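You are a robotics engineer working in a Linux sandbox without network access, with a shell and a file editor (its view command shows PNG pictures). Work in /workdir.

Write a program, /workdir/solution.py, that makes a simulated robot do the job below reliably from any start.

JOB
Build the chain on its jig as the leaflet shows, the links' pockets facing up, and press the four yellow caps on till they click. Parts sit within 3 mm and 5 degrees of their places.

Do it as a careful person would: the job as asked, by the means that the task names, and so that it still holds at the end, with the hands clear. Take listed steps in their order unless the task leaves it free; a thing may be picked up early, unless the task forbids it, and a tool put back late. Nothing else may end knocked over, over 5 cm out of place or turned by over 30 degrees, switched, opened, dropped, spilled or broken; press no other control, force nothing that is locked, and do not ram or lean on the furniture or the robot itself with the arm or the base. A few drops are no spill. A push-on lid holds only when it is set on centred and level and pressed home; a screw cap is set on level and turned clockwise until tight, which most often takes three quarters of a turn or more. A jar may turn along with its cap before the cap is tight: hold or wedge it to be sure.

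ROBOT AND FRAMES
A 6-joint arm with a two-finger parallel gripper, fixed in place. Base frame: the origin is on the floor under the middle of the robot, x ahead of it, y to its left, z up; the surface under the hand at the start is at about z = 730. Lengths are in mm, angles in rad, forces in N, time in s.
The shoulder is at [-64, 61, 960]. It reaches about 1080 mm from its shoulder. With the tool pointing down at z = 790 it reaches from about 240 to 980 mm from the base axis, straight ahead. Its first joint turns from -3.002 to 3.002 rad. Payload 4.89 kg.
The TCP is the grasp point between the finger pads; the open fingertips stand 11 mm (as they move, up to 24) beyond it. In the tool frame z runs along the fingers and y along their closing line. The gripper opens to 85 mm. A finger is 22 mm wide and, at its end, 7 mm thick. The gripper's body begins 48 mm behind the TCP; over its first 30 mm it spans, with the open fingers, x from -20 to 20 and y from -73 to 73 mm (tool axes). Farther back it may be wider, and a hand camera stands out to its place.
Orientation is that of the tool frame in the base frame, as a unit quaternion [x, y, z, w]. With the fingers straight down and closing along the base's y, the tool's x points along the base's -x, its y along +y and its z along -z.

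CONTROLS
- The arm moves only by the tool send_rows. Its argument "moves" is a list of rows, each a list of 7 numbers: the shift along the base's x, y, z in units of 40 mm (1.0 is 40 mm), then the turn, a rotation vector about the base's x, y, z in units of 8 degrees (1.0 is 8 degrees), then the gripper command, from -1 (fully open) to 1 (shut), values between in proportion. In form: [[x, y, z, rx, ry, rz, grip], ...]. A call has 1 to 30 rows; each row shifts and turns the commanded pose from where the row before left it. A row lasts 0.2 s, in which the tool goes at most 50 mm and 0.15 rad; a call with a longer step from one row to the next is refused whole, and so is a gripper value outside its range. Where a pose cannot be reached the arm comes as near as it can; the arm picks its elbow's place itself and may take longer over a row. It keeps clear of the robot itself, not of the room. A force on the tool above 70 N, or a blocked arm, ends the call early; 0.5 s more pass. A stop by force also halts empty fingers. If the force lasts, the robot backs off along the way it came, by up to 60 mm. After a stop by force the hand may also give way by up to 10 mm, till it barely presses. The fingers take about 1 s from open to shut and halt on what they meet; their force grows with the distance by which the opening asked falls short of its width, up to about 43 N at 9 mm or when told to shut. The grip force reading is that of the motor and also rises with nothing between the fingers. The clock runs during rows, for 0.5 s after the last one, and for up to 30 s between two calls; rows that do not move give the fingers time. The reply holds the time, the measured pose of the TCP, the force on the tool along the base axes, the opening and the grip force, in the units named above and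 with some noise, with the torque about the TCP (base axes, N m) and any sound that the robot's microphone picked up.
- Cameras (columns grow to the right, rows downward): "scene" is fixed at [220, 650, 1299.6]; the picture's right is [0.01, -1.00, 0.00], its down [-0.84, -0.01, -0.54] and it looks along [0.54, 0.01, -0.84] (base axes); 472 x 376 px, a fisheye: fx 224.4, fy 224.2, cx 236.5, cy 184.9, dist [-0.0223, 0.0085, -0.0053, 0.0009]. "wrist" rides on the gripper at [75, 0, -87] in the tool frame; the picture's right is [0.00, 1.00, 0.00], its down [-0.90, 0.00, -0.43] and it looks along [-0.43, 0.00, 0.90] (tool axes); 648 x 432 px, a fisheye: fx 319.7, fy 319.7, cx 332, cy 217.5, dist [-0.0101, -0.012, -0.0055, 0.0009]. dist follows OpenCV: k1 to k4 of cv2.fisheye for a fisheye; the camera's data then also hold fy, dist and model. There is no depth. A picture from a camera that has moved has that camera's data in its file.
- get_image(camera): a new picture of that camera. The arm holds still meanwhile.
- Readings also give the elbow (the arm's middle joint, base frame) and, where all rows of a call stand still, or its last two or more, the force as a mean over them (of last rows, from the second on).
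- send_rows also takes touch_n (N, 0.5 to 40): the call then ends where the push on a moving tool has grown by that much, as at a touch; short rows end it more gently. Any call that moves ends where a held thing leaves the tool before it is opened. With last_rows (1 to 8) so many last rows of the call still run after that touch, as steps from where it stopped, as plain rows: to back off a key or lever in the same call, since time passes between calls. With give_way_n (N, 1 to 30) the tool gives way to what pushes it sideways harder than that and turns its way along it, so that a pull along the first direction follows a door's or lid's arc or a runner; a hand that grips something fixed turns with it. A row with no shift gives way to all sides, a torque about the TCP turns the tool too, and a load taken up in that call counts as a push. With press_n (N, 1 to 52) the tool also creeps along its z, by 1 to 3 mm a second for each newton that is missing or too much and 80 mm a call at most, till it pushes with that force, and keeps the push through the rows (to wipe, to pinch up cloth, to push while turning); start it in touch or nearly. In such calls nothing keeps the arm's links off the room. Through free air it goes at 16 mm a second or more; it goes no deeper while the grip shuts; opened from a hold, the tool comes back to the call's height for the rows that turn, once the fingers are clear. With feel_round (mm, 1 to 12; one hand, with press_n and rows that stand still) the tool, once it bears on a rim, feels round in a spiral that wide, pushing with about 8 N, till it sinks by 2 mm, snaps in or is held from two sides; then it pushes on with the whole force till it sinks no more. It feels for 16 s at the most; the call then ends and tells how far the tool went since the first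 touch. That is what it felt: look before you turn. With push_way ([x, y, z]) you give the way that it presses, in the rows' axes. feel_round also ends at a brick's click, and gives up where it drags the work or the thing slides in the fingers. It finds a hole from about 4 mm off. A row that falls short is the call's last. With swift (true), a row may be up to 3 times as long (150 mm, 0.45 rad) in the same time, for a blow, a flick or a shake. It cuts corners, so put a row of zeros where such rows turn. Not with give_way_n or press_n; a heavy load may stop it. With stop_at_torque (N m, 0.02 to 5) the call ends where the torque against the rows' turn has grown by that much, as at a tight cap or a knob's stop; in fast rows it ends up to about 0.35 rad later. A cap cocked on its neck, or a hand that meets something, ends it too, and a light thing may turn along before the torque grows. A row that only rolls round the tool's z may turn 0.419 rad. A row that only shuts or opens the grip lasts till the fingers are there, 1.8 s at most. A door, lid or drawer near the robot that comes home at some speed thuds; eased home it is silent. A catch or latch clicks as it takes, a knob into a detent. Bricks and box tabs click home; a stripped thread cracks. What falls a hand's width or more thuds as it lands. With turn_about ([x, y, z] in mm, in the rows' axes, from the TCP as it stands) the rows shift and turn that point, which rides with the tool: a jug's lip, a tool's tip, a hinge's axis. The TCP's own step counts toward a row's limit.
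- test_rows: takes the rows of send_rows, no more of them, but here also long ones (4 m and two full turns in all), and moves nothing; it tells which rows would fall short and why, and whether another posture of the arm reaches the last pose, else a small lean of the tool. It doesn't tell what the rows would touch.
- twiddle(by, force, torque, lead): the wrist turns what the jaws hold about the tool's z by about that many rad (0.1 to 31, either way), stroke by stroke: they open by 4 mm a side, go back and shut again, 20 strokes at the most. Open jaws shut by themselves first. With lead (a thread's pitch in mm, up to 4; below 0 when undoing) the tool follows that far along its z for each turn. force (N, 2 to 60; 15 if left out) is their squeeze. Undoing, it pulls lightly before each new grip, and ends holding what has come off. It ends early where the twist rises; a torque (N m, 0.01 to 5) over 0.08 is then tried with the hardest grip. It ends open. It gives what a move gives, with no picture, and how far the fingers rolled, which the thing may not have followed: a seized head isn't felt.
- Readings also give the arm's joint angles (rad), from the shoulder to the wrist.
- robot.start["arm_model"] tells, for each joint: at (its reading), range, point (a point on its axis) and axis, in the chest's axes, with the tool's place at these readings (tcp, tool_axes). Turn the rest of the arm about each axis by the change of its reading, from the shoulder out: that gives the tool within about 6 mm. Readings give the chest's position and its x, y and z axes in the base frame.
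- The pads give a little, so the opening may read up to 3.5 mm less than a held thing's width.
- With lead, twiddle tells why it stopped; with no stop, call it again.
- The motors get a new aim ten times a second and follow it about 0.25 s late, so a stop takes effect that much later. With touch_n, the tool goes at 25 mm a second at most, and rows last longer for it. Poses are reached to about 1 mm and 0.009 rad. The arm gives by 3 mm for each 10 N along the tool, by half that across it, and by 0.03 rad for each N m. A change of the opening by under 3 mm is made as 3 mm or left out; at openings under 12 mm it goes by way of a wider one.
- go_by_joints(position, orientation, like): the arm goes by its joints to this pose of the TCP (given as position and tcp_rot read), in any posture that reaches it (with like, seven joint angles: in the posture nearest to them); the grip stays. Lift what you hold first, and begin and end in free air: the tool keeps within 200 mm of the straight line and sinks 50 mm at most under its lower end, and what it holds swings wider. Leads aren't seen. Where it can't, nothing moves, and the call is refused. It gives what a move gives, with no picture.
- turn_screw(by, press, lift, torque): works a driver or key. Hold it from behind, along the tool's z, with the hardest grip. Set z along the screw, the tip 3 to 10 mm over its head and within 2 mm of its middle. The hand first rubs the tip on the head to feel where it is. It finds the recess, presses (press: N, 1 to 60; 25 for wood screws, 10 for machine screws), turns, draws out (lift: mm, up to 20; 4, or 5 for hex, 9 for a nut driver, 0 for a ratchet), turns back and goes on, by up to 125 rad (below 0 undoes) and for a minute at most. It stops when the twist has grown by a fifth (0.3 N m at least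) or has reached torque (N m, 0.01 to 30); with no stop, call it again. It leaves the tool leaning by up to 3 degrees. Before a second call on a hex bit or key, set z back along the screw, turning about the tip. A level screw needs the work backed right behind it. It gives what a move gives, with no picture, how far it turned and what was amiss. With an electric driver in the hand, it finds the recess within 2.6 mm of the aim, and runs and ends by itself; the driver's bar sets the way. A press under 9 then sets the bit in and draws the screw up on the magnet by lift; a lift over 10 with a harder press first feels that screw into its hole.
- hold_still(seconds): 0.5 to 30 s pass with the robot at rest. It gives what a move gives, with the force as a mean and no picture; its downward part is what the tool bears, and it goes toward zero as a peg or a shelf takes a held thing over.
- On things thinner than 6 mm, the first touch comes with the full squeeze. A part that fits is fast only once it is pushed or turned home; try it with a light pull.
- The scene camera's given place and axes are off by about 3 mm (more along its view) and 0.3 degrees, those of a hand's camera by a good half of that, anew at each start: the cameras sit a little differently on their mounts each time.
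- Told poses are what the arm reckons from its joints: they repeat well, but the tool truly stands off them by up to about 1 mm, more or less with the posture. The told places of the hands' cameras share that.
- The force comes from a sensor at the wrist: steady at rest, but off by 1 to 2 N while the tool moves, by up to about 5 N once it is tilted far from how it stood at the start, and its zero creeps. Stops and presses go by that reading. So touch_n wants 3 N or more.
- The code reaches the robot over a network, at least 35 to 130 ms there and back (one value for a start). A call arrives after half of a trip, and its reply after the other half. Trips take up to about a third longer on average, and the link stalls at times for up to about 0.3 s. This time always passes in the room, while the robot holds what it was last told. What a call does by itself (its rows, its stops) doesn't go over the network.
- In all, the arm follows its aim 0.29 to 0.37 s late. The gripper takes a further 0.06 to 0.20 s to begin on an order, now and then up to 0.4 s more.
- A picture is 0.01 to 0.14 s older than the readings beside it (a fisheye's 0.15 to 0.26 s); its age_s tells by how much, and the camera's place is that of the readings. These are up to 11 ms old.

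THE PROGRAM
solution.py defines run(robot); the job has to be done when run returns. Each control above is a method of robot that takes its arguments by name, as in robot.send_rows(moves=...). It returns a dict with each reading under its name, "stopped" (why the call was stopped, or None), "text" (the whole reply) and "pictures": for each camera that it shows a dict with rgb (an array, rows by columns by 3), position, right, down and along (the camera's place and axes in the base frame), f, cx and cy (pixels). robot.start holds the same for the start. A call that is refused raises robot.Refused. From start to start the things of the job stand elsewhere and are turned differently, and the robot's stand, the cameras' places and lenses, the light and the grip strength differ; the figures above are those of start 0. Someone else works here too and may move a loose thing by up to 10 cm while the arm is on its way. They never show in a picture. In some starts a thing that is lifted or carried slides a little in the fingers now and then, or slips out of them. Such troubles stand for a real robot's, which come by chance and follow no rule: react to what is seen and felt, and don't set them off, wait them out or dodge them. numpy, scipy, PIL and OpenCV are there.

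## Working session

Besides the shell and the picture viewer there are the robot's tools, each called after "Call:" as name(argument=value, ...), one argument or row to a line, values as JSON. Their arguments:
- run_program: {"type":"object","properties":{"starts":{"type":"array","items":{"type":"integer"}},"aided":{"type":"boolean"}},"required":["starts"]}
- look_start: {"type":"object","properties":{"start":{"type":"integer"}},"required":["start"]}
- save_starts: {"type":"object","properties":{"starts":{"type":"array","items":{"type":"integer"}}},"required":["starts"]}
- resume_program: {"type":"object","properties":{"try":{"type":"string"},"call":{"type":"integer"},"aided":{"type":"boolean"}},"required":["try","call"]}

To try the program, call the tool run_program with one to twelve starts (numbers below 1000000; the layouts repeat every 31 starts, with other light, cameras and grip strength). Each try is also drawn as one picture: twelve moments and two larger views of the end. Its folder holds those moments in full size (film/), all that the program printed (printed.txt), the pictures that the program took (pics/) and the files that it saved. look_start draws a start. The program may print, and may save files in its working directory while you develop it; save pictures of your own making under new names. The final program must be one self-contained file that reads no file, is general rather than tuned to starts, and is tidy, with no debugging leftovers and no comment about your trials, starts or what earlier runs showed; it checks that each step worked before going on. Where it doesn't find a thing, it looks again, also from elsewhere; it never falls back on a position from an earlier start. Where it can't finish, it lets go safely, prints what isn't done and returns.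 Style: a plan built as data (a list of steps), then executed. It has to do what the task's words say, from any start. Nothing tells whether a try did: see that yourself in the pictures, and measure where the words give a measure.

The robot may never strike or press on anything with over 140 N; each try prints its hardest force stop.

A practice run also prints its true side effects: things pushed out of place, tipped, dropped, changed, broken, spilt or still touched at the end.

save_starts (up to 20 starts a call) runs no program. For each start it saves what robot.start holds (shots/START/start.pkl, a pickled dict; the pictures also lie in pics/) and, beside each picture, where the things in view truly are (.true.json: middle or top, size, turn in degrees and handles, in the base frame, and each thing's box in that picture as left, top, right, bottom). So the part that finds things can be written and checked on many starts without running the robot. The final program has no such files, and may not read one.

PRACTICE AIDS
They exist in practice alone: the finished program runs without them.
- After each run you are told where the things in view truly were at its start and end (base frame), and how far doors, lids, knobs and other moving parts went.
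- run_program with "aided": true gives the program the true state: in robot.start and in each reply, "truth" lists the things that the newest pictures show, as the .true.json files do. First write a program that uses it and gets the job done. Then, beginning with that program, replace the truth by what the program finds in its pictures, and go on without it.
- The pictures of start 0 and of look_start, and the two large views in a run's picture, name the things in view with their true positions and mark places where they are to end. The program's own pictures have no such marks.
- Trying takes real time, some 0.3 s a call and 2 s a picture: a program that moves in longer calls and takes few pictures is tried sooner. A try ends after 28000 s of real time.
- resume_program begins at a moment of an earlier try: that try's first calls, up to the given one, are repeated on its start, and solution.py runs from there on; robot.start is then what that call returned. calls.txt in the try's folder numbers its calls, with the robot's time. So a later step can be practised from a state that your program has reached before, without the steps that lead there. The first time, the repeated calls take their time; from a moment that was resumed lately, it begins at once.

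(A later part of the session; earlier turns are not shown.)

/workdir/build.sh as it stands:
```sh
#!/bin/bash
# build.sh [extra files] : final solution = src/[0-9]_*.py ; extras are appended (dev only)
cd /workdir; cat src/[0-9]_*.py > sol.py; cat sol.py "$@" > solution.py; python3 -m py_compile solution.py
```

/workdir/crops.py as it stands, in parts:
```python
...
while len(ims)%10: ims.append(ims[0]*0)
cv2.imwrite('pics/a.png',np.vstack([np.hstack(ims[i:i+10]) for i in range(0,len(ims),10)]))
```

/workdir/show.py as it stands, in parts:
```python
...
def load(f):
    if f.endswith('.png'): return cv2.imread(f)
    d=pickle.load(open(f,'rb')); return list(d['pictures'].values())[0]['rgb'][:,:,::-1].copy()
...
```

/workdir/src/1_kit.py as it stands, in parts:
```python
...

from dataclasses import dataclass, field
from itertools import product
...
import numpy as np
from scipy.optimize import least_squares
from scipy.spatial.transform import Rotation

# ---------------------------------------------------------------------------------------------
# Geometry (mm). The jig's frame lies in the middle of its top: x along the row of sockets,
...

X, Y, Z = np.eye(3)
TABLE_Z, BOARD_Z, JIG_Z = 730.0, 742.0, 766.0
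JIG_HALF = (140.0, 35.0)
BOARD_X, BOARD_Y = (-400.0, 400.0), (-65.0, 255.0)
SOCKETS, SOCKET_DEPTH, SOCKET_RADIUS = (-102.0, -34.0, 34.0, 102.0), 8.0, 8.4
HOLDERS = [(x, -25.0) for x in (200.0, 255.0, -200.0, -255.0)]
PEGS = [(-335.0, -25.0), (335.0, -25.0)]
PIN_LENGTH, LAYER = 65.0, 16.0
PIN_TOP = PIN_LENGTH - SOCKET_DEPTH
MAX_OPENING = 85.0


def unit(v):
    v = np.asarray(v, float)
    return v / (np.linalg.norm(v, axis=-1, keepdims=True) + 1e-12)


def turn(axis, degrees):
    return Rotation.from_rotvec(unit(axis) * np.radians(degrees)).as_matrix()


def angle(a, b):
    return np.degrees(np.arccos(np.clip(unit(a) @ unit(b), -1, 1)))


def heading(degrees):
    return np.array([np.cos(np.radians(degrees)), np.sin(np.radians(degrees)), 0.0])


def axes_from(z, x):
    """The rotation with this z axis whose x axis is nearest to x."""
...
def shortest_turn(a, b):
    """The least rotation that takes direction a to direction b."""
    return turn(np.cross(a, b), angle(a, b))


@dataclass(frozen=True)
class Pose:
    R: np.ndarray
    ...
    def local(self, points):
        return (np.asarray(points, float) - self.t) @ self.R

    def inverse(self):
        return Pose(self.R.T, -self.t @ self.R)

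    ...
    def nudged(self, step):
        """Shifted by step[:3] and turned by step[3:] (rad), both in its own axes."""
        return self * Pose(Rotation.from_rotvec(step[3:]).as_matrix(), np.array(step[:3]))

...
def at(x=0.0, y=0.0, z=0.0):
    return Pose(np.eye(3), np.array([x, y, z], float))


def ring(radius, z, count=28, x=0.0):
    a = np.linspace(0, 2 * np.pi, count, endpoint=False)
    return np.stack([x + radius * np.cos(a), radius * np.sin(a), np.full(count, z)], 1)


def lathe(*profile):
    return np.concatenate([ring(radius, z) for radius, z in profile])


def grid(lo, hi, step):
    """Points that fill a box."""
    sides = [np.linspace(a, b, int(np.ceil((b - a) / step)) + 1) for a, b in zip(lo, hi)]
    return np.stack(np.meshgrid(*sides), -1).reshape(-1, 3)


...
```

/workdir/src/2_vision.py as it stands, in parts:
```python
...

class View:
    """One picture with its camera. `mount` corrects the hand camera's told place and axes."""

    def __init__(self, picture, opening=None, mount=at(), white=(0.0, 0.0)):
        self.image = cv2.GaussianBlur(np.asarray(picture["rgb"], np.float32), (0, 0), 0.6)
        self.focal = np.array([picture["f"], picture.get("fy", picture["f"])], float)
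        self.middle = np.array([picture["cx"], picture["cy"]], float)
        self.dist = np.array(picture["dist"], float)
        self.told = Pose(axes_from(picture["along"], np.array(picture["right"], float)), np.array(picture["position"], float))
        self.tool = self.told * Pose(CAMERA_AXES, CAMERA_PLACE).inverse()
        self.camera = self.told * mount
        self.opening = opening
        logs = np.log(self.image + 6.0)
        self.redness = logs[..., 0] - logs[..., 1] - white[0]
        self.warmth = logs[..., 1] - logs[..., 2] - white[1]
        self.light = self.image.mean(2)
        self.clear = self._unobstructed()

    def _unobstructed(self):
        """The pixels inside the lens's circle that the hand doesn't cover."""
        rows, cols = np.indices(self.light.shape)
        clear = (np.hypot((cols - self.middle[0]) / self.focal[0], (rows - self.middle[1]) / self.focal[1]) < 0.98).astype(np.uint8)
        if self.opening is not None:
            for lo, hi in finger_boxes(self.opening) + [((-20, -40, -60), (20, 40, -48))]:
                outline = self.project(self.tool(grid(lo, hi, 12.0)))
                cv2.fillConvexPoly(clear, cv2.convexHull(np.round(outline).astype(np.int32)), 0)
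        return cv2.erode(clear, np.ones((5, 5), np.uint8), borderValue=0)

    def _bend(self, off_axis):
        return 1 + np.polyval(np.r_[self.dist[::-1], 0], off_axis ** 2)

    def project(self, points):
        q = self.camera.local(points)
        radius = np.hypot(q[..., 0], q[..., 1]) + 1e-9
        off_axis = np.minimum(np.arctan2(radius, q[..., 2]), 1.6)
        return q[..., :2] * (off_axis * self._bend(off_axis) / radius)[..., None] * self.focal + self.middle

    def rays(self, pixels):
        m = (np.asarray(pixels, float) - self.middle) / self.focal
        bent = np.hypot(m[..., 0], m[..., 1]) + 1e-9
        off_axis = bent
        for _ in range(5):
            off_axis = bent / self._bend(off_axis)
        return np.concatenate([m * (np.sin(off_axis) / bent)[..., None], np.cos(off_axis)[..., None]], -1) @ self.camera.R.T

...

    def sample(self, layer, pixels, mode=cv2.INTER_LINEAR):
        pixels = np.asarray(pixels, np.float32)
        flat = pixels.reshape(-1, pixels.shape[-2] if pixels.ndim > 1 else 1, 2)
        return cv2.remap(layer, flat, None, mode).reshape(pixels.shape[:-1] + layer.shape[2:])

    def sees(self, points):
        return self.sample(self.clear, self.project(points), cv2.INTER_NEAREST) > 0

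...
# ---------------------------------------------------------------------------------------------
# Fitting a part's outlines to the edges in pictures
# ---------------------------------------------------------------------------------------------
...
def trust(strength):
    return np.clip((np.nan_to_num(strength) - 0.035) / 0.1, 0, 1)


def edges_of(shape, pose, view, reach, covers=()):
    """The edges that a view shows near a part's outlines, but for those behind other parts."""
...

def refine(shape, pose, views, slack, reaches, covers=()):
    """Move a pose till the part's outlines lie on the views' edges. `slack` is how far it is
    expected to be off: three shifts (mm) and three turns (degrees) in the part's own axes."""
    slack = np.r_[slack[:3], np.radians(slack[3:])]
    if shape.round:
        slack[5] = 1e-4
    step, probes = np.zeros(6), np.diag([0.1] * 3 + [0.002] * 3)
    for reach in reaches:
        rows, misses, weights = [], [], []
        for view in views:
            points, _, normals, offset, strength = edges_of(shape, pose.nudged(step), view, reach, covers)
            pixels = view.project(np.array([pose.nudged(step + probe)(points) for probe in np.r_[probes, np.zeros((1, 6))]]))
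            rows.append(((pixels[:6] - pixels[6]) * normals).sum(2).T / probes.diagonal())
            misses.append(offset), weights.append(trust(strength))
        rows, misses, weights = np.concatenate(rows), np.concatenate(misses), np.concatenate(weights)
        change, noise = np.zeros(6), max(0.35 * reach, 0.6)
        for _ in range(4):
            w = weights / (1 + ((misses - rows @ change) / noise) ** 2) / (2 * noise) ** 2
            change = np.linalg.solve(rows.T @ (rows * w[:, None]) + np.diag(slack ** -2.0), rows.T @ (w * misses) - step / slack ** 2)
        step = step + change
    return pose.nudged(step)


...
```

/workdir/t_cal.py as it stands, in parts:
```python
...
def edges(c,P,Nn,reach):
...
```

View /workdir/pics/show.png

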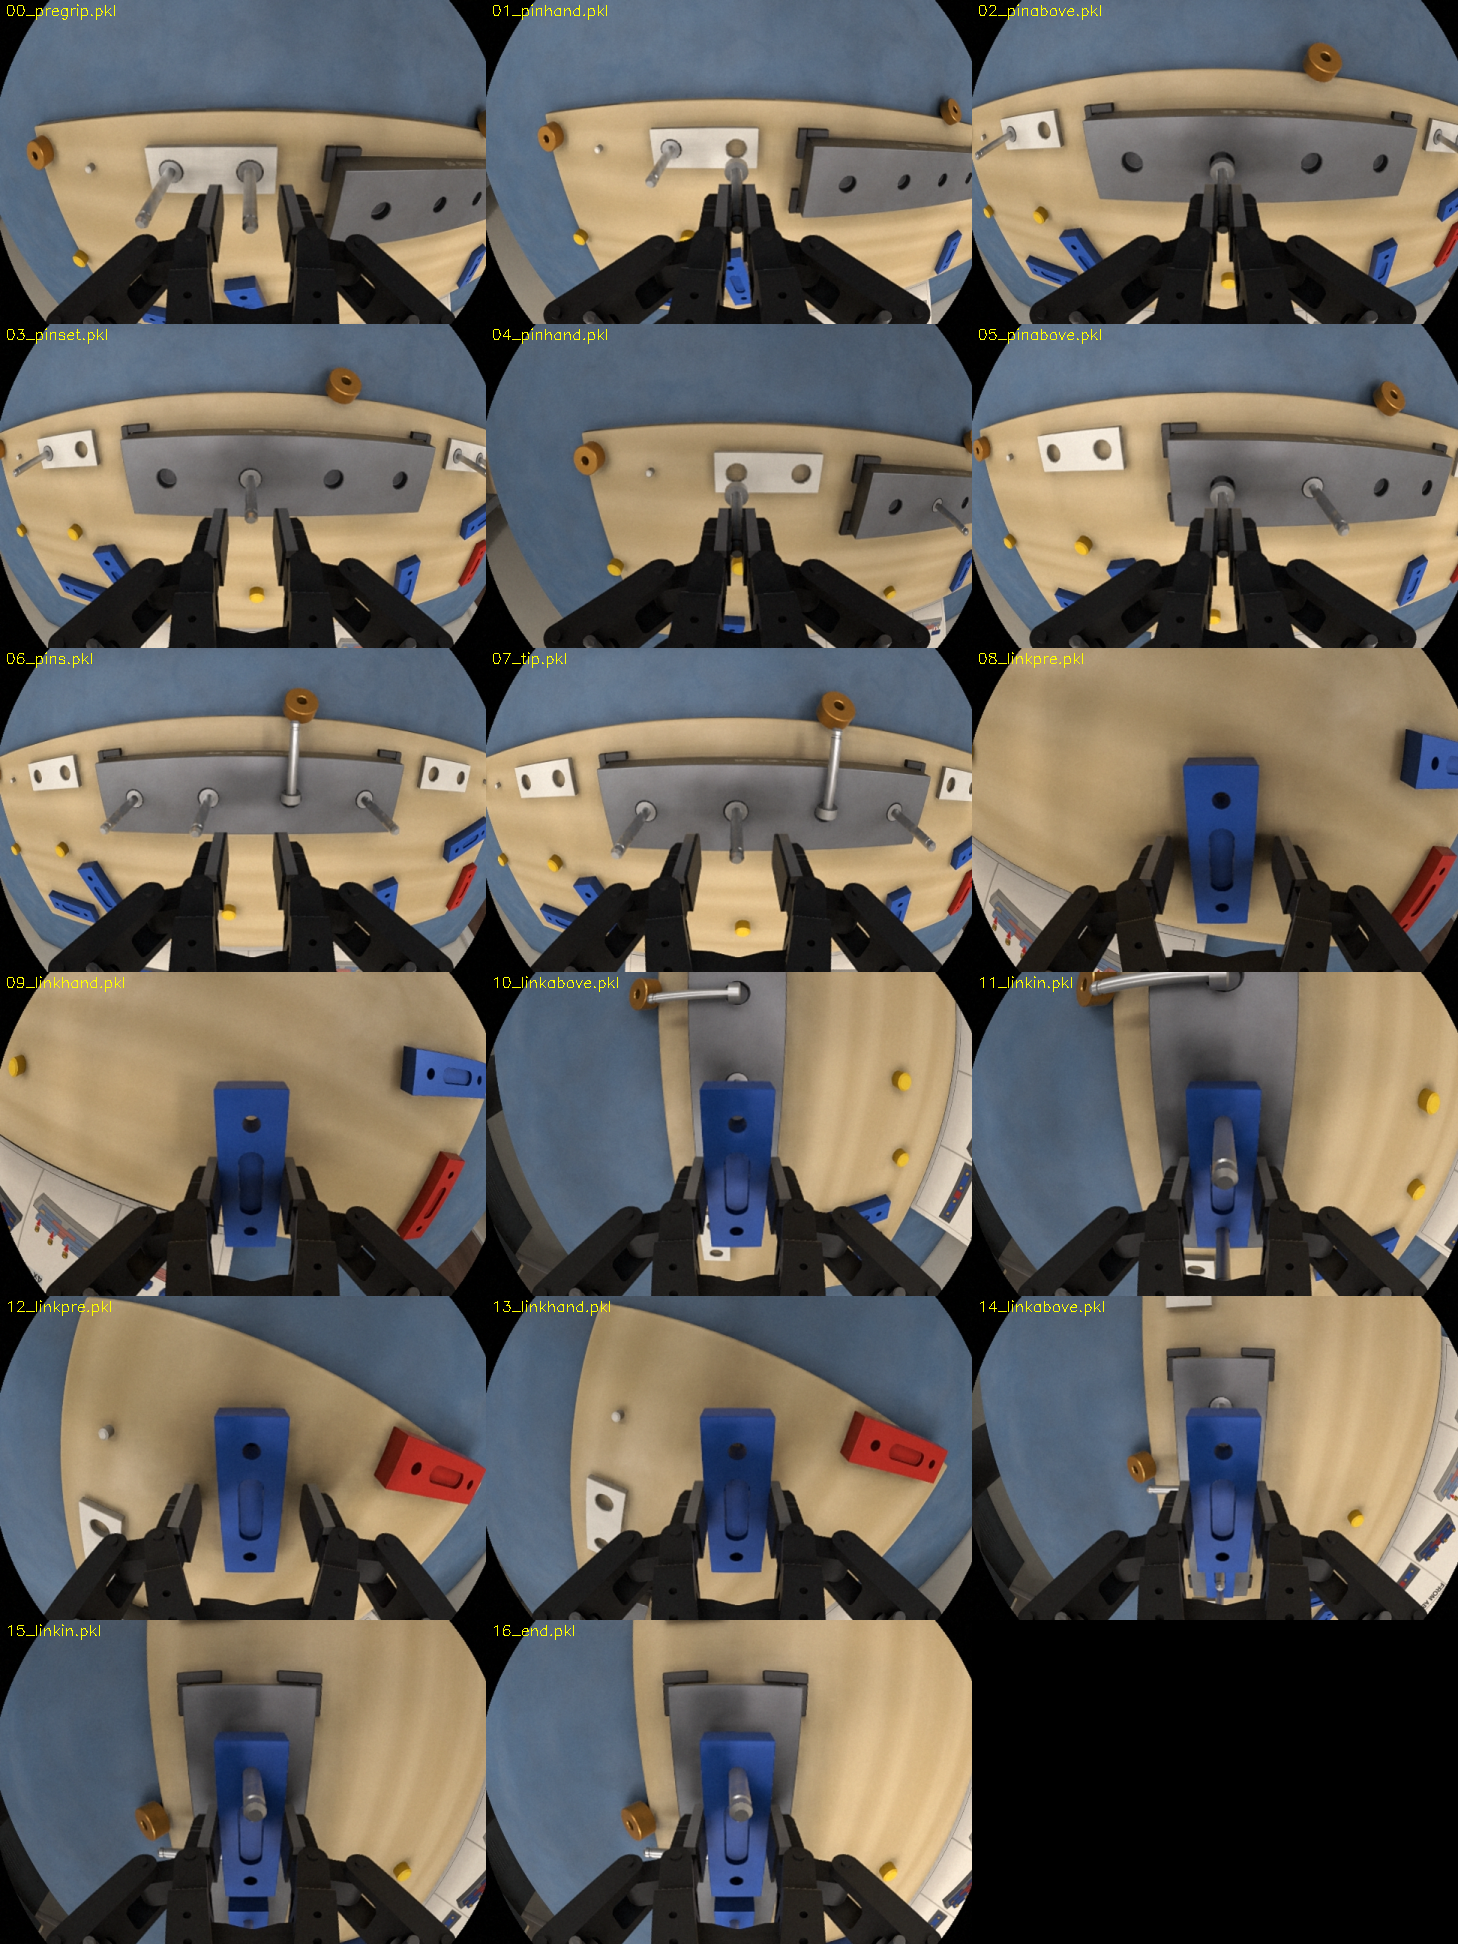

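```bash
cd /workdir && python3 - <<'E'
import re
s=open('src/1_kit.py').read()
a=s.index('X, Y, Z = np.eye(3)'); b=s.index('def unit(v)')
s=s[:a]+'''X, Y, Z = np.eye(3)
TABLE_Z, JIG_HEIGHT, BOARD_HEIGHT = 730.0, 24.0, 12.0
BOARD, TABLE = -JIG_HEIGHT, -JIG_HEIGHT - BOARD_HEIGHT
SOCKETS, SOCKET_DEPTH = (-102.0, -34.0, 34.0, 102.0), 8.0
HOLDERS = [(x, -25.0) for x in (200.0, 255.0, -200.0, -255.0)]
PIN_LENGTH, LAYER = 65.0, 16.0
PIN_TOP = PIN_LENGTH - SOCKET_DEPTH
MAX_OPENING = 85.0


'''+s[b:]
a=s.index('@dataclass(frozen=True)\nclass Mark'); 
s=s[:a]+'''def border(x, y, z, step=6.0):
    """Points round a rectangle, counter-clockwise."""
    ends = np.array([(x, -y, z), (x, y, z), (-x, y, z), (-x, -y, z), (x, -y, z)])
    return np.concatenate([np.linspace(a, b, int(np.linalg.norm(b - a) / step) + 2)[1:-1] for a, b in zip(ends, ends[1:])])


@dataclass(frozen=True)
class Box:
    pose: Pose
    half: np.ndarray


def box(lo, hi, frame=at()):
    return Box(frame * at(*(np.add(lo, hi) / 2)), abs(np.subtract(hi, lo)) / 2)


@dataclass(frozen=True)
class Mark:
    """A closed, counter-clockwise outline on a flat face; `dark` if its inside is darker."""
    points: np.ndarray
    facing: float
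    dark: bool = False


@dataclass(frozen=True, eq=False)
class Shape:
    """A part in its own frame: origin in its middle, z up as built, a link's length along x.
    `rests` are the directions that can point up, each with the quarter turns to set it right."""
    name: str
    colour: str
    half: np.ndarray
    solids: list
    marks: list
    rests: tuple = ((Z, 0),)
    round: bool = True

    @property
    def corners(self):
        return np.concatenate(self.solids)


@dataclass(eq=False)
class Part:
    shape: Shape
    pose: Pose

    @property
    def box(self):
        return Box(self.pose, self.shape.half)


def make_link(colour):
    half = np.array([50.0, 16.0, 8.0])
    pocket = np.concatenate([ring(6.0, 8.0, 16, 14.0)[np.r_[12:16, 0:5]], np.linspace((10, 6, 8), (-10, 6, 8), 6),
                             ring(6.0, 8.0, 16, -14.0)[4:13], np.linspace((-10, -6, 8), (10, -6, 8), 6)])
    marks = [Mark(border(50, 16, 8 * side), side) for side in (1, -1)] + [Mark(pocket, 1)]
    marks += [Mark(ring(4.0, 8.0 * side, 20, x), side, dark=True) for side in (1, -1) for x in (-34, 34)]
    return Shape(f"{colour} link", colour, half, [corners(-half, half)], marks, ((Z, 0), (X, 1), (-Z, 2), (Y, 2)), round=False)


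BLUE_LINK, RED_LINK = make_link("blue"), make_link("red")
ROLLER = Shape("roller", "yellow", np.array([14.0, 14.0, 8.0]),
               [lathe((13.3, -8), (14, -7.3), (14, 7.3), (13.3, 8))],
               [Mark(ring(r, z * side), side, dark) for side in (1, -1) for r, z, dark in ((13.65, 7.65, False), (4.2, 7.8, True))],
               ((Z, 0), (X, 1)))
CAP = Shape("cap", "yellow", np.array([9.0, 9.0, 7.0]),
            [lathe((8.5, -7), (9, -6.5), (9, 5.5), (7.5, 7))],
            [Mark(ring(9, 5.5), 1), Mark(ring(8.7, -6.8), -1), Mark(ring(4.0, -7, 16), -1, dark=True)],
            ((Z, 0), (X, 1), (-Z, 2)))
PIN = Shape("pin", "grey", np.array([8.0, 8.0, PIN_LENGTH / 2]),
            [lathe((8, -32.5), (8, -26.5)), lathe((3.5, -26.5), (3.5, 31), (2.3, 32.5))],
            [Mark(ring(8, -26.5), 1), Mark(ring(8, -32.5), -1)],
            ((Z, 0), (unit([1.0, 0.0, -0.078]), 1)))
JIG = Shape("jig", "grey", np.array([140.0, 35.0, 0.0]), [corners((-140, -35, 0), (140, 35, 0))],
            [Mark(ring(8.6, -0.3, 40, x), 1, dark=True) for x in SOCKETS], round=False)

# What parts can lie on, and what else stands in the hand's way.
FLOORS = [box((-2000, -2000, -300), (2000, 2000, TABLE)), box((-400, -65, TABLE), (400, 255, BOARD)),
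          box((-140, -35, BOARD), (140, 35, 0))]
LEAFLET = box((-215, -60, 0), (215, 0, 300), Pose(turn(X, -25), np.array([0.0, 260.0, TABLE])) * at(y=60))
FIXTURES = FLOORS + [LEAFLET] + [box((side * a, c, BOARD), (side * b, d, BOARD + height)) for side in (1, -1)
                                 for a, b, c, d, height in ((118, 149, -44, 44, 16), (184, 271, -43, -7, 7), (330, 340, -30, -20, 16))]

CAMERA = Pose(axes_from([-0.43, 0.0, 0.9028], Y), np.array([75.0, 0.0, -87.0]))


def fingertip(opening):
    """How far the fingertips stand beyond the TCP: they swing on an arc."""
    return 24.0 - 57.15 + np.sqrt(57.15 ** 2 - (opening / 2 - 6.2) ** 2)


def fingers(opening):
    """Boxes in the tool's frame round the two fingers: the pads first, then their linkage."""
    y, tip = opening / 2, fingertip(opening)
    spans = [(11, y, y + 7.5, tip - 38, tip), (8, y + 7, y + 14, tip - 38, tip - 13),
             (14, y + 2, y + 33, tip - 52, tip - 31), (20, 0.5 * y + 3, max(y + 30, 63), -60, tip - 46)]
    return [box((-x, side * y0, z0), (x, side * y1, z1)) for x, y0, y1, z0, z1 in spans for side in (1, -1)]


PALM = box((-13, -40, -60), (13, 40, -48))
BODY = [box((-20, -73, -78), (20, 73, -48)), box((-45, -73, -150), (45, 73, -78)),
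        box((20, -30, -125), (100, 30, -68)), box((-55, -55, -300), (55, 55, -150))]
'''
s=s.replace('from dataclasses import dataclass, field','from dataclasses import dataclass').replace('from scipy.optimize import least_squares\n','')
open('src/1_kit.py','w').write(s)

s=open('src/2_vision.py').read()
a=s.index('class View'); b=s.index('    def _bend')
s=s[:a]+'''class View:
    """A picture of the hand camera. `mount` is the camera's pose on the tool, `white` its colour cast."""

    def __init__(self, picture, position, hand, mount=CAMERA, white=(0.0, 0.0)):
        self.image = cv2.GaussianBlur(np.asarray(picture["rgb"], np.float32), (0, 0), 0.6)
        self.focal = np.array([picture["f"], picture.get("fy", picture["f"])], float)
        self.middle = np.array([picture["cx"], picture["cy"]], float)
        self.dist = np.array(picture.get("dist", [0.0] * 4), float)
        self.tool = Pose(axes_from(picture["along"], np.array(picture["right"], float)) @ CAMERA.R.T, np.array(position, float))
        self.camera = self.tool * mount
        logs = np.log(self.image + 6.0)
        self.redness = logs[..., 0] - logs[..., 1] - np.float32(white[0])
        self.warmth = logs[..., 1] - logs[..., 2] - np.float32(white[1])
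        self.light = self.image.mean(2)
        self.clear = self._unobstructed(hand)

    def _unobstructed(self, hand):
        """The pixels inside the lens's circle that the hand's boxes don't cover."""
        rows, cols = np.indices(self.light.shape)
        clear = (np.hypot((cols - self.middle[0]) / self.focal[0], (rows - self.middle[1]) / self.focal[1]) < 0.98).astype(np.uint8)
        for piece in hand:
            cv2.fillConvexPoly(clear, self.hull((self.tool * piece.pose)(grid(-piece.half, piece.half, 12.0))), 0)
        return cv2.erode(clear, np.ones((5, 5), np.uint8), borderValue=0)

    def hull(self, points):
        return cv2.convexHull(np.round(self.project(points)).astype(np.int32))

'''+s[b:]
a=s.index('    def rays'); b=s.index('    def sample')
s=s[:a]+s[b:]
a=s.index('    def sees'); b=s.index('# ----------',a)
s=s[:a]+'''    def at(self, layer, points):
        return self.sample(layer, self.project(points), cv2.INTER_NEAREST)

    def colour_mask(self, colour):
        a, b = self.redness, self.warmth
        if colour == "blue":
            mask = (b < -0.34) & (a < -0.1)
        elif colour == "red":
            mask = (a > 0.65) & (b < 0.5)
        elif colour == "yellow":
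            mask = (b > 0.4) & (a > 0.05) & (a + b > 0.64) & (a < 0.65)
        else:
            mask = (abs(a) < 0.075) & (abs(b) < 0.085) & (self.light > 45)
        return mask.astype(np.uint8) & self.clear


'''+s[b:]
a=s.index('def refine')
s=s[:a]+'''def settle(shape, place, slack, views, reaches, covers=()):
    """The step for which the outlines at place(step, view) lie on the views' edges. `slack` is how
    large the step is expected to be, in sets of three shifts (mm) and three turns (degrees)."""
    units = np.tile([1.0] * 3 + [np.radians(1)] * 3, len(slack) // 6)
    slack = np.maximum(slack, 1e-3) * units
    step, probes = np.zeros(len(slack)), np.diag(0.1 * units)
    for reach in reaches:
        rows, misses, weights = [], [], []
        for view in views:
            pose = place(step, view)
            points, _, normals, offset, strength = edges_of(shape, pose, view, reach, covers)
            pixels = view.project(np.array([place(step + probe, view)(points) for probe in probes]))
            rows.append(((pixels - view.project(pose(points))) * normals).sum(2).T / probes.diagonal())
            misses.append(offset), weights.append(trust(strength))
        rows, misses, weights = np.concatenate(rows), np.concatenate(misses), np.concatenate(weights)
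        change, noise = np.zeros(len(slack)), max(0.35 * reach, 0.6)
        for _ in range(4):
            w = weights / (1 + ((misses - rows @ change) / noise) ** 2) / (2 * noise) ** 2
            change = np.linalg.solve(rows.T @ (rows * w[:, None]) + np.diag(slack ** -2.0), rows.T @ (w * misses) - step / slack ** 2)
        step = step + change
    return step


def refine(shape, pose, views, slack, reaches, covers=()):
    """Move a pose till the part's outlines lie on the views' edges; `slack` is in the part's axes."""
    slack = np.array(slack, float) * [1, 1, 1, 1, 1, not shape.round]
    return pose.nudged(settle(shape, lambda step, view: pose.nudged(step), slack, views, reaches, covers))


def hits(shape, pose, views, covers=()):
    """For each visible outline point, from 0 to 1, how well it lies on an edge."""
    offset, strength = (np.concatenate(x) for x in zip(*[edges_of(shape, pose, view, 2.0, covers)[3:] for view in views]))
    return (trust(strength) * np.exp(-0.5 * (offset / 0.9) ** 2))[~np.isnan(strength)]


def support(shape, pose, views, covers=()):
    found = hits(shape, pose, views, covers)
    return found.sum() / max(len(found), 20)


def tint(shape, pose, views):
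    """The share of the part's place in the pictures that has the part's colour."""
    coloured = seen = 0
    for view in views:
        place = cv2.fillConvexPoly(np.zeros_like(view.clear), view.hull(pose(0.9 * shape.solids[-1])), 1) & view.clear
        coloured, seen = coloured + (place & view.colour_mask(shape.colour)).sum(), seen + place.sum()
    return coloured / max(seen, 20)
'''
open('src/2_vision.py','w').write(s)
E
cat > src/3_find.py <<'E'


# ---------------------------------------------------------------------------------------------
# Finding the jig and the loose parts
# ---------------------------------------------------------------------------------------------

def sheet_of_points(lo, hi, step):
    x, y = np.meshgrid(np.arange(lo[0], hi[0] + 0.01, step), np.arange(lo[1], hi[1] + 0.01, step))
    return np.stack([x, y, np.zeros_like(x)], -1)


def floor_under(points):
    """The height of the table, board or jig under points, all in the jig's frame."""
    height = np.full(np.shape(points)[:-1], TABLE)
    for floor in FLOORS:
        inside = (abs(floor.pose.local(points))[..., :2] <= floor.half[:2]).all(-1)
        height = np.where(inside, floor.pose.t[2] + floor.half[2], height)
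    return height


def find_jig(view):
    """The jig is a grey bar near one edge of the wooden board. Gives its pose, or None."""
    template = sheet_of_points((-175, -60), (175, 120), 5.0)
    template = (floor_under(template) < 0).astype(np.float32)
    points = sheet_of_points((-700, -700), (700, 700), 5.0)
    warmth = np.clip(view.warmth, *np.percentile(view.warmth[view.clear > 0], (5, 95))).astype(np.float32)
    warmth[view.clear == 0] = warmth[view.clear > 0].mean()
    matches = []
    for yaw in range(0, 360, 5):
        frame = Pose(turn(Z, yaw), np.r_[view.camera.t[:2], TABLE_Z - TABLE])
        _, score, _, (col, row) = cv2.minMaxLoc(cv2.matchTemplate(view.at(warmth, frame(points)), template, cv2.TM_CCOEFF_NORMED))
        matches.append((score, frame * at(*(points[row, col] + (175, 60, 0)))))
    poses = [refine(JIG, pose, [view], (8, 8, 0, 0, 0, 4), (8, 6, 4, 2)) for _, pose in sorted(matches, key=lambda m: -m[0])[:4]]
    return next((pose for pose in poses if support(JIG, pose, [view]) > 0.6), None)


def calibrate(jig, views):
    """Fit the jig's pose and the camera's mount to views from several sides; the jig's grey gives
    the colour cast."""
    def place(step, view):
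        return view.camera * view.camera.nudged(step[6:]).inverse() * jig.nudged(step[:6])

    step = settle(JIG, place, (4, 4, 0.3, 0, 0, 1) + (2, 2, 2, 0.2, 0.2, 0.2), views, (10, 6, 4, 3, 2, 2))
    top = jig(sheet_of_points((-130, 15), (130, 28), 4.0))
    casts = [np.stack([view.at(view.redness, top), view.at(view.warmth, top)], -1)[view.at(view.clear, top) > 0] for view in views]
    return jig.nudged(step[:6]), CAMERA.nudged(step[6:]), np.median(np.concatenate(casts), 0)


def resting(shape, up, yaw, place, jig):
    """The pose of a part that rests over `place` with its direction `up` pointing up."""
    R = turn(Z, yaw) @ axes_from(up, X if abs(up[0]) < 0.5 else Z).T
    floor = jig.t[2] + floor_under(jig.local(place))
    return Pose(R, np.r_[place[:2], floor - (shape.corners @ R.T)[:, 2].min()])


def rest_of(shape, pose):
    """The resting direction that a part is nearest to, its quarter turns from right, and its tilt."""
    up = pose.R[2]
    if shape.round:
        up = np.array([np.hypot(*up[:2]), 0.0, abs(up[2]) if shape is ROLLER else up[2]])
    else:
        up = np.r_[abs(up[:2]), up[2]]
    direction, turns = min(shape.rests, key=lambda rest: angle(rest[0], up))
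    return direction, turns, angle(direction, up)


def guesses(shape, place, yaw, jig):
    """The ways in which a part may lie at a place."""
    for up, _ in shape.rests:
        if shape.round:
            yaws = [0] if abs(up[2]) > 0.9 else range(0, 360 if shape is not ROLLER else 180, 45)
        else:
            yaws = range(0, 180, 45) if up[0] else [yaw]
        yield from (resting(shape, up, y, place, jig) for y in yaws)
    if shape is ROLLER:
        yield from (Pose(turn(heading(y), 35), place) for y in range(0, 360, 60))


def tidy(part, views, jig):
    """Give a fitted part a standard frame, and lay it exactly on the floor if it nearly lies so."""
    shape, pose = part.shape, part.pose
    if shape.round:
        pose = Pose(axes_from(-pose.up if shape is ROLLER and pose.up[2] < 0 else pose.up, Z if abs(pose.up[2]) < 0.99 else X), pose.t)
    elif pose.R[2, 0] + pose.R[2, 1] < 0:
        pose = Pose(pose.R @ turn(Z, 180), pose.t)
    up, _, tilt = rest_of(shape, pose)
    R = shortest_turn(pose.R @ up, Z) @ pose.R
    flat = Pose(R, resting(shape, up, 0, pose.t, jig).t)
    if tilt < (10 if shape.round else 4) and abs(flat.t[2] - pose.t[2]) < 4:
        upright = abs(np.round(up))
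        pose = refine(shape, flat, views, np.r_[3 * (1 - upright), 5 * upright], (3, 2))
    return Part(shape, pose)


def fit_part(shapes, place, yaw, views, jig):
    """The part that best explains the pictures round a place, or None."""
    fits = [Part(shape, refine(shape, pose, views, (5, 5, 3, 8, 8, 12), (8, 5, 3, 2)))
            for shape in shapes for pose in guesses(shape, place, yaw, jig)]
    fits = [fit for fit in fits if tint(fit.shape, fit.pose, views) > 0.4]
    if not fits:
        return None
    part = tidy(max(fits, key=lambda fit: (hits(fit.shape, fit.pose, views) - 0.35).sum()), views, jig)
    return part if support(part.shape, part.pose, views) > 0.45 else None


def find_parts(colour, views, jig, lo, hi, known=()):
    """The parts of a colour in a stretch of the jig's frame, but for those that are known."""
    step, shapes = 2.0, [shape for shape in (BLUE_LINK, RED_LINK, ROLLER, CAP) if shape.colour == colour]
    points = sheet_of_points(lo, hi, step)
    points[..., 2] = cv2.GaussianBlur(floor_under(points), (0, 0), 3) + 8
    free = (abs(points[..., 0]) > LEAFLET.half[0]) | (points[..., 1] < 262)
    points = jig(points)
    votes = sum(view.at(view.colour_mask(colour), points).astype(np.float32) for view in views)
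    votes = free * (votes / np.maximum(sum(view.at(view.clear, points) for view in views), 1)) ** 2
    patch = sheet_of_points((-60, -60), (60, 60), step)
    if shapes[0].round:
        kernels = {0: np.exp(-0.5 * (patch ** 2).sum(-1) / 6.0 ** 2)}
    else:
        kernels = {yaw: np.exp(-((jig.R.T @ turn(Z, yaw)).T @ patch[..., None] / [[50], [16], [1]])[..., 0] ** 4).prod(-1)
                   for yaw in range(0, 180, 10)}

    def strike(part):
        votes[(abs(part.pose.local(points)) < part.shape.half + 7).all(-1)] = 0

    found = []
    for part in known:
        strike(part)
    for _ in range(12):
        peaks = {yaw: cv2.minMaxLoc(cv2.filter2D(votes, -1, k / k.sum(), borderType=cv2.BORDER_CONSTANT))[1::2] for yaw, k in kernels.items()}
        yaw = max(peaks, key=peaks.get)
        strength, (col, row) = peaks[yaw]
        if strength < 0.12:
            break
        part = fit_part(shapes, points[row, col], yaw, views, jig)
        votes[np.linalg.norm(points - points[row, col], axis=-1) < 1.5 * shapes[0].half[1]] = 0
        if part and all(np.linalg.norm(part.pose.t - other.pose.t) > 12 for other in [*found, *known]):
            found.append(part)
            strike(part)
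    return found
E
cat > tv.py <<'E'
from sol import *
import pickle,glob,json
def LV(f,mount=CAMERA,white=(0,0),hand=None):
    d=pickle.load(open(f,'rb')); v=View(d['pictures']['wrist'],d['pose'][0],fingers(d.get('w',85))+[PALM] if hand is None else hand,mount,white); v.rgb=d['pictures']['wrist']['rgb']; return v
def draw(v,shape,pose,K=4,half=None,edges=True,covers=(),text=''):
    uv=v.project(pose(shape.corners)); o=np.round((uv.min(0)+uv.max(0))/2); h=half or int(np.ptp(uv,axis=0).max()/2+10)
    im=cv2.getRectSubPix(np.ascontiguousarray(v.rgb[:,:,::-1]),(2*h+1,2*h+1),(float(o[0]),float(o[1]))); im=(255*(im/255.)**.7).astype(np.uint8)
    im=cv2.resize(im,None,fx=K,fy=K,interpolation=cv2.INTER_CUBIC)
    P,e,n,off,st=edges_of(shape,pose,v,2.0,covers)
    for q,ee,s in zip(v.project(pose(P)),e,st):
        cv2.circle(im,tuple(np.round((q-o+h+.5)*K-.5).astype(int).tolist()),1,(0,255,0) if s==s else (128,128,128),-1)
        if edges and s>0.05: cv2.circle(im,tuple(np.round((ee-o+h+.5)*K-.5).astype(int).tolist()),1,(255,0,255),-1)
    cv2.putText(im,text,(2,12),0,0.45,(255,255,255),1)
    return im
def sheet(ims,nc,size,name='pics/a.png'):
    ims=[cv2.resize(i,(size,size),interpolation=cv2.INTER_AREA) if size else i for i in ims]
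    while len(ims)%nc: ims.append(ims[0]*0)
    cv2.imwrite(name,np.vstack([np.hstack(ims[i:i+nc]) for i in range(0,len(ims),nc)]))
E
cat > t_find.py <<'E'
from tv import *
import time,sys
np.set_printoptions(precision=2,suppress=True,linewidth=200)
NM={'blue link':'blue link','red link':'red link','roller':'bronze roller','cap':'pin cap'}
def cmp(p,T):
    t=min(T,key=lambda t:np.linalg.norm(np.array(t['centre'])-p.pose.t))
    return f"{p.shape.name:9s} {p.pose.t} err {p.pose.t-t['centre']} tilt {angle(p.pose.up,Z):.0f}/{t['tilt']}"+('' if NM[p.shape.name]==t['name'] else ' WRONG '+t['name']),t
for d in sorted(glob.glob('runs/008*')):
    if len(sys.argv)>1 and d[-2:] not in sys.argv[1:]: continue
    T=pickle.load(open(d+'/truth.pk','rb'))
    t0=time.time(); jig=find_jig(LV(d+'/00_first.pkl')); t1=time.time()
    cal=sorted(glob.glob(d+'/*cal.pkl'))
    jig2,mount,white=calibrate(jig,[LV(f) for f in cal]); t2=time.time()
    dm=CAMERA.inverse()*mount
    print(d,jig.t,jig2.t,np.degrees(np.arctan2(*jig2.R[1::-1,0])).round(2),mount.t-CAMERA.t,np.degrees(Rotation.from_matrix(dm.R).as_rotvec()),white,[round(support(JIG,jig2,[LV(f,mount)]),2) for f in cal],round(t1-t0,1),round(t2-t1,1))
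    pickle.dump((jig2,mount,white),open(d+'/cal.pk','wb'))
    vs=[LV(f,mount,white) for f in sorted(glob.glob(d+'/*survey.pkl'))]
    t0=time.time(); P=[p for c in ('blue','red','yellow') for p in find_parts(c,vs,jig2,(-520,-260),(520,360))]
    print(' n',len(P),'time',round(time.time()-t0,1))
    for p in P:
        s,t=cmp(p,T); bad=np.abs(p.pose.t-t['centre']).max()>2 or abs(angle(p.pose.up,Z)-(t['tilt'] or 0))>5 or 'WRONG' in s
        if bad or t['tilt']: print('   ',s,'sup %.2f tint %.2f'%(support(p.shape,p.pose,vs),tint(p.shape,p.pose,vs)),'BAD' if bad else '')
E
./build.sh && python3 t_find.py
```

```text
Traceback (most recent call last):
  File "/workdir/t_find.py", line 13, in <module>
    jig2,mount,white=calibrate(jig,[LV(f) for f in cal]); t2=time.time()
                     ~~~~~~~~~^^^^^^^^^^^^^^^^^^^^^^^^^^
  File "/workdir/sol.py", line 454, in calibrate
    step = settle(JIG, place, (4, 4, 0.3, 0, 0, 1) + (2, 2, 2, 0.2, 0.2, 0.2), views, (10, 6, 4, 3, 2, 2))
  File "/workdir/sol.py", line 374, in settle
    pose = place(step, view)
  File "/workdir/sol.py", line 452, in place
    return view.camera * view.camera.nudged(step[6:]).inverse() * jig.nudged(step[:6])
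                                                                  ^^^^^^^^^^
AttributeError: 'NoneType' object has no attribute 'nudged'
```

```bash
cd /workdir && cat > /tmp/t.py <<'E'
from tv import *
np.set_printoptions(precision=2,suppress=True,linewidth=200)
view=LV('runs/008_start32/00_first.pkl')
template = sheet_of_points((-175, -60), (175, 120), 5.0)
template = (floor_under(template) < 0).astype(np.float32)
points = sheet_of_points((-700, -700), (700, 700), 5.0)
warmth = np.clip(view.warmth, *np.percentile(view.warmth[view.clear > 0], (5, 95))).astype(np.float32)
warmth[view.clear == 0] = warmth[view.clear > 0].mean()
matches = []
for yaw in range(0, 360, 5):
    frame = Pose(turn(Z, yaw), np.r_[view.camera.t[:2], TABLE_Z - TABLE])
    _, score, _, (col, row) = cv2.minMaxLoc(cv2.matchTemplate(view.at(warmth, frame(points)), template, cv2.TM_CCOEFF_NORMED))
    matches.append((score, frame * at(*(points[row, col] + (175, 60, 0))),yaw))
ims=[]
for s,pose,yaw in sorted(matches, key=lambda m: -m[0])[:6]:
    p=refine(JIG, pose, [view], (8, 8, 0, 0, 0, 4), (8, 6, 4, 2))
    print(s,yaw,pose.t,p.t,support(JIG,p,[view])); ims.append(draw(view,JIG,p,K=2))
sheet(ims,3,400)
E
PYTHONPATH=. python3 /tmp/t.py
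```

```text
Traceback (most recent call last):
  File "/tmp/t.py", line 1, in <module>
    from tv import *
  File "/workdir/tv.py", line 1, in <module>
    from sol import *
  File "/workdir/sol.py", line 6, in <module>
    import cv2
ModuleNotFoundError: No module named 'cv2'
```

```bash
cd /workdir && echo $PYTHONPATH; cp /tmp/t.py tmp.py; python3 tmp.py
```

```text
1.0 100 [167.05 285.47 766.  ] [167.05 285.47 766.  ] 0.0
1.0 105 [443.68  98.68 766.  ] [443.68  98.68 766.  ] 0.0
1.0 115 [497.45 -10.49 766.  ] [497.45 -10.49 766.  ] 0.0
1.0 120 [144.57  86.29 766.  ] [144.57  86.29 766.  ] 0.0
1.0 125 [270.14  77.27 766.  ] [270.14  77.27 766.  ] 0.0
1.0 130 [229.48 353.63 766.  ] [229.48 353.63 766.  ] 0.0
```

```bash
cd /workdir && python3 - <<'E'
s=open('src/3_find.py').read()
s=s.replace('''    matches = []
    for yaw in range(0, 360, 5):
        frame = Pose(turn(Z, yaw), np.r_[view.camera.t[:2], TABLE_Z - TABLE])
        _, score, _, (col, row) = cv2.minMaxLoc(cv2.matchTemplate(view.at(warmth, frame(points)), template, cv2.TM_CCOEFF_NORMED))
''','''    grain = np.float32(0.06) * (np.indices(points.shape[:2]).sum(0) % 2).astype(np.float32)  # keeps blank areas from matching
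    matches = []
    for yaw in range(0, 360, 5):
        frame = Pose(turn(Z, yaw), np.r_[view.camera.t[:2], TABLE_Z - TABLE])
        scores = cv2.matchTemplate(view.at(warmth, frame(points)) + grain, template, cv2.TM_CCOEFF_NORMED)
        _, score, _, (col, row) = cv2.minMaxLoc(scores)
''')
open('src/3_find.py','w').write(s)
E
./build.sh && python3 t_find.py
```

```text
runs/008_start32 [461.18 504.54 766.  ] [462.56 505.01 765.95] -44.86 [-0.39 -0.6  -2.06] [-0.17 -0.11 -0.06] [0.02 0.02] [np.float64(0.91), np.float64(0.91), np.float64(0.89), np.float64(0.8)] 1.0 0.4
 n 11 time 11.6
    blue link [284.93 829.62 748.92] err [-0.07  1.62 -1.08] tilt 7/0 sup 0.81 tint 0.99 BAD
    cap       [859.86 320.62 738.95] err [-0.14  1.62 -0.05] tilt 90/90 sup 0.74 tint 0.79 
runs/008_start42 [464.45 575.27 766.  ] [462.3  575.84 765.91] -44.95 [ 1.44  0.76 -4.18] [ 0.04  0.04 -0.12] [-0.02 -0.04] [np.float64(0.92), np.float64(0.87), np.float64(0.84), np.float64(0.81)] 1.0 0.3
 n 11 time 10.7
    blue link [806.92 347.36 743.26] err [ 1.92 -0.64 -5.74] tilt 7/13 sup 0.66 tint 0.95 BAD
    cap       [886.25 379.6  736.91] err [ 0.25  0.6  -0.09] tilt 180/180 sup 0.83 tint 0.85 
runs/008_start44 [604.74 502.1  766.  ] [603.46 505.26 765.97] -44.74 [-0.71  1.59 -0.83] [-0.09  0.19 -0.23] [ 0.02 -0.01] [np.float64(0.9), np.float64(0.84), np.float64(0.84), np.float64(0.88)] 0.9 0.3
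 n 11 time 10.6
    blue link [942.57 258.89 744.93] err [ 1.57  0.89 -1.07] tilt 18/19 sup 0.86 tint 0.94 
runs/008_start48 [392.65 574.85 766.  ] [391.8  575.57 766.01] -44.83 [0.31 0.63 0.54] [-0.14  0.09 -0.06] [-0.02 -0.02] [np.float64(0.92), np.float64(0.93), np.float64(0.85), np.float64(0.83)] 0.8 0.2
 n 11 time 10.3
    roller    [433.25 428.02 743.48] err [ 1.25  0.02 -0.52] tilt 31/34 sup 0.75 tint 0.89 
runs/008_start49 [460.56 432.85 766.  ] [461.54 434.22 765.98] -44.99 [-0.93  1.2  -0.96] [-0.04 -0.13 -0.1 ] [0.03 0.02] [np.float64(0.91), np.float64(0.94), np.float64(0.83), np.float64(0.82)] 0.8 0.3
 n 11 time 10.3
    blue link [246.5  735.83 750.38] err [-0.5   0.83  0.38] tilt 8/0 sup 0.80 tint 0.96 BADTraceback (most recent call last):
  File "/workdir/t_find.py", line 13, in <module>
    jig2,mount,white=calibrate(jig,[LV(f) for f in cal]); t2=time.time()
                     ~~~~~~~~~^^^^^^^^^^^^^^^^^^^^^^^^^^
  File "/workdir/sol.py", line 456, in calibrate
    step = settle(JIG, place, (4, 4, 0.3, 0, 0, 1) + (2, 2, 2, 0.2, 0.2, 0.2), views, (10, 6, 4, 3, 2, 2))
  File "/workdir/sol.py", line 374, in settle
    pose = place(step, view)
  File "/workdir/sol.py", line 454, in place
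    return view.camera * view.camera.nudged(step[6:]).inverse() * jig.nudged(step[:6])
                                                                  ^^^^^^^^^^
AttributeError: 'NoneType' object has no attribute 'nudged'
```

```bash
cd /workdir && sed -i 's/start32/start61/; s/matchTemplate(view.at(warmth, frame(points)),/matchTemplate(view.at(warmth, frame(points))+(0.06*(np.indices(points.shape[:2]).sum(0) % 2)).astype(np.float32),/' tmp.py && python3 tmp.py
```

```text
0.6883134245872498 135 [372.52 448.39 766.  ] [380.42 445.92 766.  ] 0.29157476460182974
0.6684539318084717 225 [987.7  264.54 766.  ] [994.74 267.88 766.  ] 0.28647123105954425
0.6601507663726807 230 [985.15 261.24 766.  ] [989.28 262.32 766.  ] 0.27855239455229674
0.6564545035362244 140 [365.45 448.36 766.  ] [372.75 453.58 766.  ] 0.28124420126208965
0.6564250588417053 145 [251.8  539.61 766.  ] [256.88 549.78 766.  ] 0.021346730232379593
0.6542954444885254 315 [372.52 448.39 766.  ] [380.33 446.01 766.  ] 0.29147637994197934
```

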